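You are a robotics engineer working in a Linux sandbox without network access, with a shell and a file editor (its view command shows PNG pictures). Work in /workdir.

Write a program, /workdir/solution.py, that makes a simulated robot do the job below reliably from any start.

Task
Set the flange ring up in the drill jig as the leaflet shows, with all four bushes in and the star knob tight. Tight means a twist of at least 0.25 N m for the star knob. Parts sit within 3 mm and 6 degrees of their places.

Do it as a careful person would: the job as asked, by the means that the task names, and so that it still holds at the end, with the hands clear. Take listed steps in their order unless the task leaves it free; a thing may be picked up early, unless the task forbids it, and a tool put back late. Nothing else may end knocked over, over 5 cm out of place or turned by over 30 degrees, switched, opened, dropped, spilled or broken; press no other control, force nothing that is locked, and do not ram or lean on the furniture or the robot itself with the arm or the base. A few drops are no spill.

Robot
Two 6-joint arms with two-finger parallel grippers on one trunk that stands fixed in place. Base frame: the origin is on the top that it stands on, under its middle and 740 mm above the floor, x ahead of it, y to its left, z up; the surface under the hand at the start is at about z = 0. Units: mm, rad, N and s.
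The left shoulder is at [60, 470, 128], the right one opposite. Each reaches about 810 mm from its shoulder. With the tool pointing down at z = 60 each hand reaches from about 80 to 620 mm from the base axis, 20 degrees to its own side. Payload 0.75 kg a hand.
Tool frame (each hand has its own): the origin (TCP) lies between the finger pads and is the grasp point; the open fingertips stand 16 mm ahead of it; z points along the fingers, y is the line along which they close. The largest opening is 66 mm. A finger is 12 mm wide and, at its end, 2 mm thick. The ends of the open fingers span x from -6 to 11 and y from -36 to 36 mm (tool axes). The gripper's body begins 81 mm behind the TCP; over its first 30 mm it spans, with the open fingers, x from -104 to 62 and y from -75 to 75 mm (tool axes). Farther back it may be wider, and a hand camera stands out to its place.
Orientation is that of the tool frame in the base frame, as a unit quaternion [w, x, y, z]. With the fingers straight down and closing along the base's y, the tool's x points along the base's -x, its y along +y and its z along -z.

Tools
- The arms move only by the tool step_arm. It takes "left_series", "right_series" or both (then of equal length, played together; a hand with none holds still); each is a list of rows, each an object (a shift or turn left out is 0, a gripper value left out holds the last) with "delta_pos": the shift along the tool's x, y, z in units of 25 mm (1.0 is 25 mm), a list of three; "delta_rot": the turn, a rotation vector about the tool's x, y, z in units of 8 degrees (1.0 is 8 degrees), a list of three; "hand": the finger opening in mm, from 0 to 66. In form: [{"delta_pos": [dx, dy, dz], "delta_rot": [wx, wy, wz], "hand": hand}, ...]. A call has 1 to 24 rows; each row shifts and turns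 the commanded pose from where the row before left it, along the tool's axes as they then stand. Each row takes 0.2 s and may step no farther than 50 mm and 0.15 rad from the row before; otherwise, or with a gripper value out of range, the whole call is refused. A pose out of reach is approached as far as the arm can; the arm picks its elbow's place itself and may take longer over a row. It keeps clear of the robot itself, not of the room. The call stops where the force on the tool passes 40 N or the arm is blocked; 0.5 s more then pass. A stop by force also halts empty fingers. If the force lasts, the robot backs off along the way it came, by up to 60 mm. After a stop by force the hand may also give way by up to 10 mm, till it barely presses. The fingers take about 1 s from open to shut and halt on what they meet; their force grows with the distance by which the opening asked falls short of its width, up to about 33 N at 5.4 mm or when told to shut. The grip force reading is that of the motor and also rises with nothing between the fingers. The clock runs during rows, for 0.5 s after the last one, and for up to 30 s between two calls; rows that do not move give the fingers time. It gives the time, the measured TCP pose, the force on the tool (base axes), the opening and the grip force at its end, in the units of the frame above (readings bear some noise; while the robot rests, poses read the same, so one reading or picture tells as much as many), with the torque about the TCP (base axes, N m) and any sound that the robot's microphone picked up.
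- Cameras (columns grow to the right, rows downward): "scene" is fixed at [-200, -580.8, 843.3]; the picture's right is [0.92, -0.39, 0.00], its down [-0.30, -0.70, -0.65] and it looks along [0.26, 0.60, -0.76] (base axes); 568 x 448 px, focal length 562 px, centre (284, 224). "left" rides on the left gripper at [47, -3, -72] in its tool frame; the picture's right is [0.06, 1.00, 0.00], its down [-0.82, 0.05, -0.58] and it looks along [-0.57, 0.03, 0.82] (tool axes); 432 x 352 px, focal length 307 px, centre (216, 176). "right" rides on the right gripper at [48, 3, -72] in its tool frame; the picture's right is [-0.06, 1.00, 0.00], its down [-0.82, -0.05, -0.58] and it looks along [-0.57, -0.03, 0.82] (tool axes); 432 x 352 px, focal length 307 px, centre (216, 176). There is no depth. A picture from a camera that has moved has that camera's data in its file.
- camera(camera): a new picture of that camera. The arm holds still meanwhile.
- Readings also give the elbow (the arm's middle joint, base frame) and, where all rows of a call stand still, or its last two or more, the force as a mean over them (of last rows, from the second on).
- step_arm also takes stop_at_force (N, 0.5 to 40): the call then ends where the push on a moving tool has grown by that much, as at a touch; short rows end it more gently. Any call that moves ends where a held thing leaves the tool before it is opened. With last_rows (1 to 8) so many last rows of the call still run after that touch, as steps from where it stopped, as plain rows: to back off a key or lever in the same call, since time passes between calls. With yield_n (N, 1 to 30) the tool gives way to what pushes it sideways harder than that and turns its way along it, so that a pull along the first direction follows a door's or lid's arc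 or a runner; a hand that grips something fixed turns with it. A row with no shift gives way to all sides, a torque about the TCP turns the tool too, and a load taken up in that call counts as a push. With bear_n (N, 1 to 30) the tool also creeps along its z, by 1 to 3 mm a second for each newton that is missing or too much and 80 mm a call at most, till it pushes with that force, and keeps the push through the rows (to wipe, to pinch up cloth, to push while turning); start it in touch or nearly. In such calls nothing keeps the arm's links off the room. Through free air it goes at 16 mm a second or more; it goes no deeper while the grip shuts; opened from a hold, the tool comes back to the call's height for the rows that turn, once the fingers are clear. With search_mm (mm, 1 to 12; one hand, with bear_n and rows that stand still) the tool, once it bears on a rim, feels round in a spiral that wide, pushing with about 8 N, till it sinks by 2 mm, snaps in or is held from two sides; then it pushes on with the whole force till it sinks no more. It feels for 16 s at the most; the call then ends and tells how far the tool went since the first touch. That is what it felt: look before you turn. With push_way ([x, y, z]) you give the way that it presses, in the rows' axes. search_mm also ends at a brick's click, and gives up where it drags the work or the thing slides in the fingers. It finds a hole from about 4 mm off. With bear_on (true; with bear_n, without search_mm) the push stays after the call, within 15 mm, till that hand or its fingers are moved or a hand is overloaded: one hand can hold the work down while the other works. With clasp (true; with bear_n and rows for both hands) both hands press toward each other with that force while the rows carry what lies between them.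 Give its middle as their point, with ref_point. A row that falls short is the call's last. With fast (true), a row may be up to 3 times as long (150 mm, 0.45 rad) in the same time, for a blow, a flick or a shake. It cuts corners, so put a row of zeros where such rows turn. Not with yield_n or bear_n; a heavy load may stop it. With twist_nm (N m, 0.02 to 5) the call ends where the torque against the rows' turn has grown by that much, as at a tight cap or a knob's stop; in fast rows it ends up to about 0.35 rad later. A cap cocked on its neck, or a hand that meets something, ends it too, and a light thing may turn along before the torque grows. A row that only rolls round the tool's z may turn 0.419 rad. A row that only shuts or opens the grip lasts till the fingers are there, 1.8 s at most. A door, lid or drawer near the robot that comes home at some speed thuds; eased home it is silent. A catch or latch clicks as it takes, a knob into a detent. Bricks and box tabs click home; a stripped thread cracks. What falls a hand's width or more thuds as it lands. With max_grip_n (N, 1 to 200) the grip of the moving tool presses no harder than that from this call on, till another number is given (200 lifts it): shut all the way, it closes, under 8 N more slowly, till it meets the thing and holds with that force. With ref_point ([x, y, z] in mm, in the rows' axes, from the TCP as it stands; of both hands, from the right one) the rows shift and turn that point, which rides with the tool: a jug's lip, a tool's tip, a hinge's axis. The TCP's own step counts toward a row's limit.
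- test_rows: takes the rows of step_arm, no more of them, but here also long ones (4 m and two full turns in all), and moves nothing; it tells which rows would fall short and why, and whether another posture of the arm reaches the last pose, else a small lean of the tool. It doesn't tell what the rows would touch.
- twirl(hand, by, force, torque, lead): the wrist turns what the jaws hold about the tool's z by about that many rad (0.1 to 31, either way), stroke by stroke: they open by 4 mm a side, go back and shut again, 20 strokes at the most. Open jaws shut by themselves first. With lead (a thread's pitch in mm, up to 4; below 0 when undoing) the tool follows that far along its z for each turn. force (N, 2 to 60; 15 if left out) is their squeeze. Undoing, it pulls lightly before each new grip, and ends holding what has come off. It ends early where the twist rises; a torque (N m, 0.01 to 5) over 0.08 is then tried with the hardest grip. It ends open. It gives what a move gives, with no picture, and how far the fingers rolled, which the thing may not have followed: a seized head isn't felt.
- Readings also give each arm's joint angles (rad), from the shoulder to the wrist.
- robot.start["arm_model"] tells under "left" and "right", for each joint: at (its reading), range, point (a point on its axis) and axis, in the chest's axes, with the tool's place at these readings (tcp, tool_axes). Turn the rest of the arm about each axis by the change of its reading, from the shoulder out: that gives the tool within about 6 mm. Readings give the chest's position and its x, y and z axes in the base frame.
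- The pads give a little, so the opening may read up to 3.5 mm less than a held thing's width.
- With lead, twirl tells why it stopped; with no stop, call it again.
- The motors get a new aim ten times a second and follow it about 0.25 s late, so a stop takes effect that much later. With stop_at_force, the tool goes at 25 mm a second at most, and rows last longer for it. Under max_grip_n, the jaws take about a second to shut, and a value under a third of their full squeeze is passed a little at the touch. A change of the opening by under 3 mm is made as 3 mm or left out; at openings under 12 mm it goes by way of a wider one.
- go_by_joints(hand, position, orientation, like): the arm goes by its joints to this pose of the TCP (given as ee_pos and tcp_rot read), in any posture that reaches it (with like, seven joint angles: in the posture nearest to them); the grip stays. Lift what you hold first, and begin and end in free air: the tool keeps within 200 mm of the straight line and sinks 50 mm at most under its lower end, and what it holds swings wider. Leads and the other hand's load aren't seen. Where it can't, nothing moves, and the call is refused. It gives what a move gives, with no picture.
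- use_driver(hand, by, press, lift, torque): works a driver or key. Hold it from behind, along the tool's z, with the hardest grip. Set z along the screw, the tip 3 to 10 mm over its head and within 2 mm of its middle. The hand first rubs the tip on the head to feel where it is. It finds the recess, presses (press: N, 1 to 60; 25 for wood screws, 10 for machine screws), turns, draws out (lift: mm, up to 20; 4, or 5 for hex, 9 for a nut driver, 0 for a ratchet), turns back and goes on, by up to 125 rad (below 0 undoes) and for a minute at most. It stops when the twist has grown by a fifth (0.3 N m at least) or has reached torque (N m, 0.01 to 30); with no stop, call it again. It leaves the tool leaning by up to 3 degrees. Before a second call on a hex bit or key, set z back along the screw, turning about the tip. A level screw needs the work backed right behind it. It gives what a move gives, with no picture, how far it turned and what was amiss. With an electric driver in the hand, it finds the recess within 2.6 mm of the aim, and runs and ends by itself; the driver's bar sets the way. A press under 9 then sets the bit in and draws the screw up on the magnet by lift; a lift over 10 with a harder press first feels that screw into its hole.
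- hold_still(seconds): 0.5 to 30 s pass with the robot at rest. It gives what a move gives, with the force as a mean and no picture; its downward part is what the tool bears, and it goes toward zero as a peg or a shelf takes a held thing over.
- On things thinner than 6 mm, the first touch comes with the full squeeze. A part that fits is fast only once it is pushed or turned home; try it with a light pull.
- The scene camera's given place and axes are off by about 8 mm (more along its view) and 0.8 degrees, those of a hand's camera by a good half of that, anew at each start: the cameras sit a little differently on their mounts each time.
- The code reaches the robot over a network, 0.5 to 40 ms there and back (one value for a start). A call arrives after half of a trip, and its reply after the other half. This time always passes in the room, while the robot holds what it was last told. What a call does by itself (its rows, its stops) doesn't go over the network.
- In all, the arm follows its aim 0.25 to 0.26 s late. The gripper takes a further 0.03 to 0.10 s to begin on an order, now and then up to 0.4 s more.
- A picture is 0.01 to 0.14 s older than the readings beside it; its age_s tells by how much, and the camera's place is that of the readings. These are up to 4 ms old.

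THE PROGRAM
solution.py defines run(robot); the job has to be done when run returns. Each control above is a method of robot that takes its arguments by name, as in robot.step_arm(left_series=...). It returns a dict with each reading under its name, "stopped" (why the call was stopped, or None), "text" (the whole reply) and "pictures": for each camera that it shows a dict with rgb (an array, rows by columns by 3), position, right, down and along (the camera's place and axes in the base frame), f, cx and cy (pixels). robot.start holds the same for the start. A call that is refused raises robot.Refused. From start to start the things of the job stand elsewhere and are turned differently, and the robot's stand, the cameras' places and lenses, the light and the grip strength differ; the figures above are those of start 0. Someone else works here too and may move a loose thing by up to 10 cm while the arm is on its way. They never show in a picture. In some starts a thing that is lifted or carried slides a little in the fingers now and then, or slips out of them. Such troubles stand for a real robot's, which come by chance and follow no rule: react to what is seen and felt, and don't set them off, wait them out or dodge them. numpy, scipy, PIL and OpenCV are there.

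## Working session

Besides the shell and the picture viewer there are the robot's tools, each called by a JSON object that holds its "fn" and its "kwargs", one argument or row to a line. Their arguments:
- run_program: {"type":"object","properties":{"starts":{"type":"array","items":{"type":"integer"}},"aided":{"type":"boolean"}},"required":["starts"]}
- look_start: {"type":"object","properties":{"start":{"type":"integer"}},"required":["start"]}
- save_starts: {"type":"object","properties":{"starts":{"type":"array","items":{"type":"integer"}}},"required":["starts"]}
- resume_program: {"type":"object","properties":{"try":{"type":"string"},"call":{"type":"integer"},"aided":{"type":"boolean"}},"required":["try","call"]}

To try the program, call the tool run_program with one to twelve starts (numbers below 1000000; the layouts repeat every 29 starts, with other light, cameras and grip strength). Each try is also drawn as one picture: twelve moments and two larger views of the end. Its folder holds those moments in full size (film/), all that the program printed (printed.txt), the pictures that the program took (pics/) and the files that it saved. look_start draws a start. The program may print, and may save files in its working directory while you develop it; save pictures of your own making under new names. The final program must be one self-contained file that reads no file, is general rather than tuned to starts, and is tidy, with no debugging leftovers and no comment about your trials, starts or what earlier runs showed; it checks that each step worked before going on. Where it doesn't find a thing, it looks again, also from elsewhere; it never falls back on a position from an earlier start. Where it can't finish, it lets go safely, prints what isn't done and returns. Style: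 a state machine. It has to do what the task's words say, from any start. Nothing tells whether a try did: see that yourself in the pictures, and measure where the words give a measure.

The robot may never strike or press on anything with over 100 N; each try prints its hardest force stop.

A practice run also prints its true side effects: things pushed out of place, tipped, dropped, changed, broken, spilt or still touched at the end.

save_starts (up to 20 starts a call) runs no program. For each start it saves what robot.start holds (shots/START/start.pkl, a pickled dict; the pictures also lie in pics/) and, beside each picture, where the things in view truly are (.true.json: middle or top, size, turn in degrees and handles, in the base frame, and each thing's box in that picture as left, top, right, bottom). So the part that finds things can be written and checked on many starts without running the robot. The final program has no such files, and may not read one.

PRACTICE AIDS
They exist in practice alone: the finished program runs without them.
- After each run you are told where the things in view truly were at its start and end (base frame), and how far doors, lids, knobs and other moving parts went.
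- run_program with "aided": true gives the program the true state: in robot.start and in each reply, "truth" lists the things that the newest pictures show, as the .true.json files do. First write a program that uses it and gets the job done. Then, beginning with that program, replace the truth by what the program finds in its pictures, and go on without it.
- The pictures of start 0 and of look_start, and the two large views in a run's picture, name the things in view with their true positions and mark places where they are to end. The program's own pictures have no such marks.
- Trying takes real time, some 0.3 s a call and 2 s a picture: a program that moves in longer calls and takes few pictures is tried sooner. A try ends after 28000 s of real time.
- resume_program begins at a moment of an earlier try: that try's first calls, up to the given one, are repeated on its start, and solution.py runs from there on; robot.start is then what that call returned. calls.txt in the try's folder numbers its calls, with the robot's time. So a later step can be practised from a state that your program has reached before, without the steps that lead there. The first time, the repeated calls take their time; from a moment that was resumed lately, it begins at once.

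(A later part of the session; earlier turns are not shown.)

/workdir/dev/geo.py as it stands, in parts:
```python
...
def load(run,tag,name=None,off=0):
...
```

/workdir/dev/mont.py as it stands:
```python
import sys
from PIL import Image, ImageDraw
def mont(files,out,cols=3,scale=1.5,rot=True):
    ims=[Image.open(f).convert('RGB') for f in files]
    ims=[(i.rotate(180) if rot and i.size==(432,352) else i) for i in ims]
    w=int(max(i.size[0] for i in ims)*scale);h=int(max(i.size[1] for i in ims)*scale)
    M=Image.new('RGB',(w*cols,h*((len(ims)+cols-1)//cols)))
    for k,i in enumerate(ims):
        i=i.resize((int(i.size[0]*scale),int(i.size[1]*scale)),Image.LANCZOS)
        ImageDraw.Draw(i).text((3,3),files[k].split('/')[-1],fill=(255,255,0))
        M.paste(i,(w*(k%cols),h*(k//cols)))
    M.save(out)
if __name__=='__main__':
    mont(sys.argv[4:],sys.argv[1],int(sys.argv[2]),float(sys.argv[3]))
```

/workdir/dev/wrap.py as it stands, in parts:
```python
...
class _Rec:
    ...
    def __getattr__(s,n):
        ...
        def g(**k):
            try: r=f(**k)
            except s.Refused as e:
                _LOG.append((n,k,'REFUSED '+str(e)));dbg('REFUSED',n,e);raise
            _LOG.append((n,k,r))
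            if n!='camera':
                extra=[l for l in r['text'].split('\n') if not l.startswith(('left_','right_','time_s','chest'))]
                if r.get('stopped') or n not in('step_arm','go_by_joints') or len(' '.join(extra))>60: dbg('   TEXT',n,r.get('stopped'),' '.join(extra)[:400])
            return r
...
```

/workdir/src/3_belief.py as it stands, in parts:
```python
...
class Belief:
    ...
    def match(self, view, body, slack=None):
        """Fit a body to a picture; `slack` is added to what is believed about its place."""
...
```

```bash
cd /workdir && sed -i "s/if not l.startswith(('left_','right_','time_s','chest'))/if not l.startswith(('left_','right_','time_s','chest','left joints','right joints'))/" dev/wrap.py; grep -v "None [a-z]* joints allow" runs/009_start20/dbg.txt | grep -v "track" | sed 's/  */ /g' | awk '/=====/{n++} n==1||n>=4&&n<=7||n>=11' | cut -c1-330
```

```text
[37] ===== rest button 1 right [ 278.32 -204.36 16. ] yaw 52.16 87.40
[41] over [ 0.67 0.71 -0.69] [ 0.1 -0.05 -0.22] [1.1, 0.2, 0.9]
[43] down [-0.01 0.37 0.46] [-0.08 0.02 -0.02] [0.6, 0.3, 2.1]
[43] trim [-0.01 0.37 0.46] [-0.08 0.02 -0.02] [0.6, 0.3, 2.1]
[44] shut 14.40 33.10 [0.46 0.87 0.25] [ 0.01 -0.19 0.13] [2.2, 1.4, 7.9]
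[45] lift 14.40 [-1.53 0.91 -1.39] [-0.31 0.15 0.52] [-0.5, -0.5, -2.6]
[48] carry 20.60 14.40 [-2.02 -1.38 -0.84] [ 0.04 -0.1 -0.25] [0.0, 1.8, 0.9]
[50] near [ 0.03 -0.86 -1.53] [-0.22 -0.07 0.14] [-0.5, 0.5, 1.3]
[52] near [ 0.08 -0.2 -0.6 ] [-0.18 0.23 0.16] [0.0, 0.2, 0.2]
[53] in hand [-0.59 0.04 -0.89 0.3 -0.48 -0.13]
[53] trim [-0.01 -0.18 -0.42] [-0.25 0.23 0.12] [0.0, 0.2, 0.2]
[54] insert 3 14.40 [0.03 0.38 0.77] [ 0.1 -0.01 -0.08] [-0.5, 1.6, 0.7]
[55] insert -1.50 14.40 [-0.07 0.41 1.55] [ 0.24 -0.11 0.24] [0.0, 0.2, 13.2]
[57] open 24.40 [-0.2 -0.16 -0.41] [0.19 0.1 0.22] [0.7, 1.5, 1.0]
[59] lag [-1.98 0.31 4.53 0.36 0.42 3.19] [-1.45 -0.64 1.25 -1.03 -0.69 0.94]
[100] ===== centring boss right [ 142.17 -111.05 -0. ] yaw 80.00 172.20
[103] over [0.84 0.82 0.94] [ 0.39 -0.15 -0.33] [0.4, 1.0, 2.0]
[105] down [-0.39 0.04 0.77] [ 0.1 -0.04 -0.15] [1.0, 0.7, 2.2]
[105] trim [-0.39 0.04 0.77] [ 0.1 -0.04 -0.15] [1.0, 0.7, 2.2]
[106] shut 23.20 32.50 [-0.37 -0.31 -0.54] [-0.06 -0.04 0.16] [-0.1, -1.1, 2.5]
[107] lift 23.20 [-0.36 -1.12 -2.52] [-0.5 0.04 0.38] [0.3, 0.4, -3.7]
[109] carry 80.64 23.20 [-1.11 -2.29 -1.6 ] [-0.71 0.04 -0. ] [-0.5, -4.7, -4.2]
[111] near [-0.01 0.87 0.14] [-0.15 -0.03 -0.01] [1.9, 7.8, 0.4]
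[113] near [-1.07 0.45 -1.32] [ 0.17 0.29 -0. ] [0.7, 7.0, -0.4]
[114] in hand [ 0.39 0.04 0.92 0.8 0.25 -0.16]
[117] trim [-0.57 0.23 -0.89] [0.11 0.16 0.01] [0.3, 1.1, -1.9]
[118] insert 71 23.20 [ 0.73 -0.08 1.19] [ 0.07 -0.09 -0.03] [0.6, 7.5, 0.2]
[119] insert -1.50 23.20 [ 1.05 -0.08 2.75] [ 0.13 -0.08 -0.04] [0.4, -0.3, 13.4]
[121] open 33.20 [ 0.29 -0.02 -0.52] [-0.1 0.18 -0.06] [-0.1, 0.9, 0.8]
[123] lag [-3.05 -4.33 12.37 1.67 -6.59 1. ] [-2.77 -1.19 5.1 -1.03 1.59 -1.73]
[123] ===== flange ring right [ 140.33 -278.53 -0. ] yaw 80.00 203.50
[126] over [0.24 0.65 0.77] [-0. -0.3 -0.03] [0.2, 0.3, 1.4]
[128] down [ 0.95 -0.34 -0.29] [-0.27 -0.02 0.09] [0.8, 1.0, 1.4]
[130] trim [ 0.14 0.08 -0.46] [-0.26 0.13 0.41] [0.0, 0.9, -0.8]
[131] shut 21.60 33.00 [-0.36 0.26 -0.43] [-0.08 0.27 0.41] [-0.6, 1.3, 0.2]
[132] lift 21.60 [-0.31 1.1 -1.41] [-0.55 0.45 0.26] [-0.4, -0.6, -8.7]
[135] carry 70.87 21.60 [-3.06 -1.29 -6.89] [-0.53 0.48 -0.03] [-0.1, 6.7, -3.9]
[137] near [ 0.55 -1.23 -5.42] [-0.44 -0.19 0.02] [0.4, 5.1, -5.1]
[139] near [-0.95 -0.7 0.59] [-0.28 0.14 -0.13] [-0.5, 4.7, -5.3]
[140] in hand [-0.06 -0.23 -0.84 -2.15 -1.34 -0.43]
[142] trim [0.21 0.14 0.79] [-0.28 -0.14 -0.03] [-0.1, 1.6, -6.2]
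[143] insert 7 21.60 [-0.14 -0.57 0.43] [-0.04 0.23 -0.11] [-0.6, -1.2, 6.8]
[144] insert 6.50 21.60 [-0.12 0.77 1.14] [ 0.13 0.2 -0.04] [-0.4, -5.9, -0.9]
[146] open 31.60 [0.63 3.86 3.39] [ 0.62 -0.28 0.06] [-0.1, -0.8, 0.4]
[148] lag [-2.54 -0.83 12.13 0.25 -4.81 1.2 ] [-2.2 -0.93 2.61 -2.64 0.94 -2.39]
[150] ===== bush plate left [ 46.77 272.15 0. ] yaw -87.95 51.50
[153] over [-0.78 -0.54 1.1 ] [-0.11 0.11 -0.69] [0.1, -0.1, 1.0]
[155] down [ 1.64 -0.49 -0.21] [0.32 0.13 0.57] [-0.3, -0.4, 1.2]
[158] trim [-0.11 -0.77 -0.2 ] [0.16 0.46 0.65] [0.3, 1.0, -0.4]
[159] shut 35.60 32.30 [-0.07 -0.79 -0.17] [0.24 0.38 0.65] [-0.2, 1.4, -0.5]
[160] lift 35.60 [ 0.64 1.66 -3.55] [0.99 0.45 0.81] [-0.8, -0.6, -5.8]
[162] carry -98.75 35.60 [-0.15 -0.39 -0.39] [ 0.59 -0.1 -0.2 ] [0.0, -0.2, -1.1]
[164] near [-0.69 0.59 -1.5 ] [-0.11 -0.1 -0.35] [-0.1, -1.0, -1.7]
[166] near [-1.43 -0. 0.2 ] [-0.17 0.16 -0.23] [0.1, -1.3, -2.2]
[167] in hand [-0.87 0.01 0.31 0.43 -0.1 -0.77]
[169] trim [ 0.03 -0.1 0.18] [ 0.06 -0.55 -0.32] [-0.3, 0.2, -4.3]
[170] insert 15 35.60 [-0.13 -0.21 0.51] [ 0.32 0.02 -0.16] [0.0, -0.3, -0.9]
[171] insert -1.50 35.60 [-0.08 -0.9 1.86] [-0.28 0.11 0.02] [0.1, -0.2, 10.2]
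[173] open 44.40 [ 0.44 -0.99 1. ] [-0.2 0.03 0.01] [0.7, -0.7, 2.4]
[175] lag [ 2.09 2.02 3.64 0.76 -1.82 0.13] [-2.1 -2.18 3.52 -2.96 0.35 2.28]
[175] ===== drill bush 1 left [331.07 173.45 16. ] yaw -77.61 277.20
[178] over [-0.92 -0. -0.16] [-0.26 -0.32 0.09] [0.6, -0.8, 1.8]
[180] down [ 1.18 -0.63 0.06] [ 0.01 0.2 -0.13] [0.2, -0.3, 0.3]
[181] trim [0.11 0.3 0.21] [0.31 0.37 0.05] [0.4, 0.3, -0.2]
[182] shut 16.80 33.20 [-0.76 1.2 0.67] [0.54 0.8 0.02] [-2.2, 1.1, -0.2]
[183] lift 16.80 [ 0.44 -0.51 1.93] [0.59 0.83 0.23] [0.2, 0.3, -2.8]
[185] carry -49.87 16.80 [ 1.09 0.03 -0.02] [ 0.1 -0.05 0.16] [-0.2, -1.0, 1.3]
[187] near [ 0.56 -0.05 0.95] [-0.33 0.39 0.24] [-1.2, -1.5, 1.9]
[189] near [1.56 0.69 0.21] [0.23 0.06 0.01] [0.5, -0.1, 0.5]
[190] in hand [ 0.5 -0.03 0.47 -0.07 -0.11 -0.01]
[193] trim [-0.94 -1.02 0.27] [-0.11 -0.47 -0.13] [-0.2, -2.8, -0.6]
[194] insert 4 16.80 [-0.26 1.25 -2.3 ] [-0.19 0.23 -0.07] [0.6, 0.2, 1.3]
[195] insert -1.50 16.80 [0.11 0.83 2.54] [-0.07 -0.23 -0.08] [-0.2, 7.8, 5.1]
[197] open 26.40 [ 0.01 -0.87 0.28] [-0.17 -0.16 -0.12] [-0.2, 2.3, -0.4]
[199] lag [ 3.91 3.51 -2.94 2.84 2.99 1.69] [ 0.49 -0.61 4.12 1.01 1.75 -0.7 ]
[271] ===== thrust collar left [157.54 198.74 -0. ] yaw -70.00 408.00
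[275] over [ 0.56 -1.6 0.48] [0.25 0.18 0.23] [-1.0, 0.1, 0.8]
[277] down [1.31 0.57 0.26] [-0.1 -0.25 -0.05] [0.8, -0.7, 3.0]
[278] trim [0.46 0.31 0.41] [-0.12 -0.09 -0.11] [-0.1, -0.1, -1.1]
[279] shut 34.80 33.40 [0.91 0.4 0.47] [-0.12 0.07 -0.2 ] [0.3, 0.7, 1.0]
[280] lift 34.80 [1.84 1.26 0.93] [ 0.02 -0.02 0.25] [-0.3, -0.7, -3.6]
[282] carry -79.74 34.80 [-1.23 1.96 0.14] [ 0.15 -0.21 -0.01] [0.1, -2.3, -0.4]
[284] near [-0.38 -1.49 -0.02] [-0.4 -0.18 -0.05] [0.0, -0.7, 0.3]
[286] near [ 0.35 -0.05 -0.23] [0.24 0.11 0.16] [-0.7, -1.3, 1.0]
[287] in hand [-0.07 0.01 -0.15 0.01 -0.62 0.2 ]
[287] trim [0.2 0.13 0.22] [ 0.39 -0.01 0.08] [-0.7, -1.3, 1.0]
[288] insert 15 34.80 [0.17 0.02 0.02] [-0.01 0.04 0.12] [0.9, -1.8, -0.6]
[289] insert -1.50 34.80 [ 0.25 -0.88 1.63] [-0.1 0.03 0.03] [0.7, -0.1, 9.4]
[291] open 44.80 [-0.12 -0.52 0.49] [-0.1 -0.13 -0. ] [0.6, -1.5, 1.1]
[293] lag [ 2.78 -2.62 1.88 0.44 0. 7.99] [-1.69 -3. 3.23 -1.98 -0.3 -2.09]
[293] ===== star knob left [168.63 309.05 -0. ] yaw -51.89 437.40
[296] over [-0.02 0.79 -1.2 ] [-0.02 0.15 -0.26] [-0.1, -0.2, 1.9]
[298] down [ 0.31 -1.64 -1.1 ] [ 0.01 -0.08 -0.18] [0.3, -0.1, 1.2]
[299] trim [ 0.02 0.12 -1.28] [ 0.24 0.07 -0.07] [-1.4, 1.3, -0.1]
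[300] shut 46.80 32.70 [ 0.42 0.35 -1.18] [ 0.25 0.08 -0.07] [0.7, 0.6, -0.3]
[301] lift 46.80 [ 2.68 0.49 -1.17] [ 0.45 -0. 0.28] [-0.2, -1.0, -2.9]
[303] carry -80.27 46.80 [-3.46 0.89 -0.95] [ 0.19 -0.02 -0.14] [0.8, -0.9, 2.0]
[305] near [-2.12 -0.93 0.61] [-0.09 -0.12 0.18] [-0.3, -1.5, 1.8]
[307] near [0.2 0.52 0.34] [ 0.01 -0.1 0.3 ] [0.2, -0.3, 0.8]
[308] in hand [-0.2 0.05 1.57 -0.08 0.19 1.28]
[310] trim [-0.21 0.17 1.22] [-0.06 -0.28 0.5 ] [-0.2, 0.0, 0.2]
[311] insert 3 46.80 [ 0. -1.21 4.72] [-0.41 0.1 -0.07] [0.3, 2.6, 16.7]
[311] BLOCKED
[313] TEXT twirl None fingers rolled: 18.326 strokes: 7
[313] twirl 66.00 [ 3.39 -5.17 -3.06] [ 0.72 1.29 -146.37] [-0.1, -1.1, 0.4]
[315] TEXT twirl None fingers rolled: 15.708 strokes: 6
[315] twirl 66.00 [ 2.78 -4.66 -11.4 ] [ 0.83 1.06 -143.34] [0.1, 0.8, -0.7]
[317] TEXT twirl the twist at the wrist rose to the torque asked for fingers rolled: 1.082 strokes: 2 stopped: the twist at the wrist rose to the torque asked for
[317] twirl 65.60 [ -1.91 -0.74 -11.74] [ 0.3 0.86 33.58] [-0.4, -0.4, -0.4]
[320] lag [ 4.39 2.95 -0.78 0.14 3.53 8.67] [-0.83 -0.02 1.3 -1.52 -0.6 0.83]
```

```bash
cd /workdir && grep "track" runs/009_start20/dbg.txt | python3 -c "
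import sys,re,collections,numpy as np
np.set_printoptions(precision=2,suppress=True,linewidth=200)
D=collections.defaultdict(list)
for l in sys.stdin:
    m=re.match(r'\[(\d+)\]\s+track (.*?) ?\d? (True|False) s (\S+) sh (\S+) \[(.*?)\] \[(.*?)\] \[(.*?)\]',l)
    v=[float(x) for x in (m[7]+' '+m[8]).split()]
    if m[3]=='True': D[m[2]].append([float(m[4])]+v)
    elif float(m[5])>.15: print(re.sub(' +',' ',l.strip())[:70])
for k,v in D.items(): v=np.array(v);print(k,len(v),v[:,0].min(),np.sqrt((v**2).mean(0)))
"
```

```text
[136] track rest button 2 False s 0.91 sh 0.26 [0.28] [-0.32 -0.02 0.0
[138] track rest button 2 False s 0.00 sh 0.21 [0.4] [0. 0. 0.] [0. 0.
[199] track jig base False s 0.98 sh 0.22 [0.26 0.63] [-0.06 -0.04 0.0
[211] track drill bush 2 False s 1.00 sh 0.74 [0.32 1. ] [-0. -0.09 0.
[213] track drill bush 2 False s 1.00 sh 0.74 [0.34 1. ] [ 0.1 -0.04 0
[304] track thrust collar False s 0.75 sh 0.17 [0.12 0. ] [ 0.04 -0.01
[320] track star knob False s 0.59 sh 1.00 [1. 1. 0.62] [-0.52 -0.09 0
jig base 29 0.82 [0.95 4.27 0.6  2.49 0.51 0.43 0.33]
button stand 6 0.94 [0.99 0.83 0.93 0.12 0.05 0.1  0.12]
rest button 27 0.68 [0.93 0.26 0.15 0.17 0.12 0.11 0.01]
centring boss 17 0.84 [0.96 0.26 0.19 0.33 0.13 0.13 0.01]
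flange ring 7 0.78 [0.91 0.58 0.25 0.13 0.48 0.52 0.01]
bush plate 25 0.86 [0.94 0.14 0.18 0.31 0.07 0.13 0.13]
bush stand 8 1.0 [1.   0.61 0.89 0.29 0.02 0.04 0.24]
drill bush 55 0.69 [0.92 0.19 0.2  0.26 0.11 0.23 0.04]
thrust collar 7 0.95 [0.96 0.46 0.15 0.17 0.1  0.18 0.  ]
star knob 6 0.95 [0.96 0.51 0.44 0.67 0.06 0.17 0.62]
```

```bash
cd /workdir && python3 - <<'E'
import pickle
L=pickle.load(open('runs/009_start0/log.pkl','rb'))
for i in (47,48,50): print(i,len(list(L[i][1].values())[0]),L[i][2]['time_s'],L[i][2]['left_ee_pos'],L[i][2]['left_finger_gap'])
print(L[50][2]['text'][:600]);print([t for t in L[50][2]['truth'] if 'rest' in t['name']])
L=pickle.load(open('runs/009_start20/log.pkl','rb'))
print([ (e[0][:4],e[2].get('time_s')) for e in L[:40] if e[0]!='camera'])
print([ (e[0][:4],e[2].get('time_s')) for e in L[308:] if e[0]!='camera'])
E
ls runs/009_start0/film; python3 dev/mont.py tmp/a.png 4 0.75 $(for n in 053 114 122 140 148 167 175 190 287 308 314 320; do ls runs/009_start20/pics/${n}_*.png; done 2>/dev/null)
```

```text
47 3 105.3 [23.8, 231.1, 31.2] 14.3
48 8 107.5 [22.6, 231.4, 69.9] 14.6
50 22 112.5 [192.6, 53.4, 67.1] 0.0
time_s: 112.5
left_ee_pos: [192.6, 53.4, 67.1]
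left_tcp_rot: [0.008, 0.997, 0.074, 0.025]
left_wrist_force: [0.1, -1.0, 1.5]
left_torque: [0.04, 0.03, 0.01]
left_finger_gap: 0.0
left_gripper_force: 25.9
left_joint angles: [1.283, 0.349, 0.0, 1.646, -0.052, 1.122, -1.689]
left_elbow: [105.0, 318.0, 389.9]
right_ee_pos: [272.4, -403.0, 217.5]
right_tcp_rot: [-0.009, -0.156, 0.988, 0.001]
right_wrist_force: [-1.3, 0.1, 0.5]
right_torque: [0.0, 0.04, 0.0]
right_finger_gap: 65.9
right_gripper_force: 0.1
right_joint angles: [0.302, -0.438, 0.0, 2.035, 0.005, 1.564, -0.014]
right_elbow: [-10.2, -492.
[{'name': 'rest button', 'centre': [52.0, 333.0, 17.0], 'size': [16.0, 16.0, 22.0], 'yaw': -103.0, 'tilt': 0, 'foot_top_z': [6.0, 28.0]}, {'name': 'rest button', 'centre': [41.0, 287.0, 17.0], 'size': [16.0, 16.0, 22.0], 'yaw': -103.0, 'tilt': 0, 'foot_top_z': [6.0, 28.0]}, {'name': 'rest button', 'centre': [200.0, 58.0, 22.0], 'size': [16.0, 16.0, 22.0], 'yaw': -124.0, 'tilt': 77, 'foot_top_z': [10.0, 35.0]}]
[('star', 0.0), ('step', 1.3), ('go_b', 2.0), ('step', 4.6), ('step', 5.8), ('go_b', 6.5), ('step', 11.9), ('step', 15.7), ('step', 20.7), ('step', 24.2), ('step', 29.6), ('step', 31.2), ('step', 37.3), ('step', 42.7), ('step', 44.4), ('step', 50.1), ('step', 51.5), ('step', 55.8), ('step', 59.0), ('step', 64.0), ('step', 67.5), ('step', 73.0), ('step', 74.7), ('step', 80.3), ('step', 85.6), ('step', 87.4), ('step', 92.9), ('step', 94.6)]
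[('step', 459.5), ('step', 460.6), ('step', 462.8), ('twir', 530.4), ('twir', 595.0), ('twir', 620.4), ('step', 622.4), ('step', 623.9), ('go_b', 624.6), ('step', 629.0)]
00_0s.png
01_12s.png
02_21s.png
03_37s.png
04_42s.png
05_55s.png
06_63s.png
07_79s.png
08_84s.png
09_98s.png
10_104s.png
11_112s.png
```

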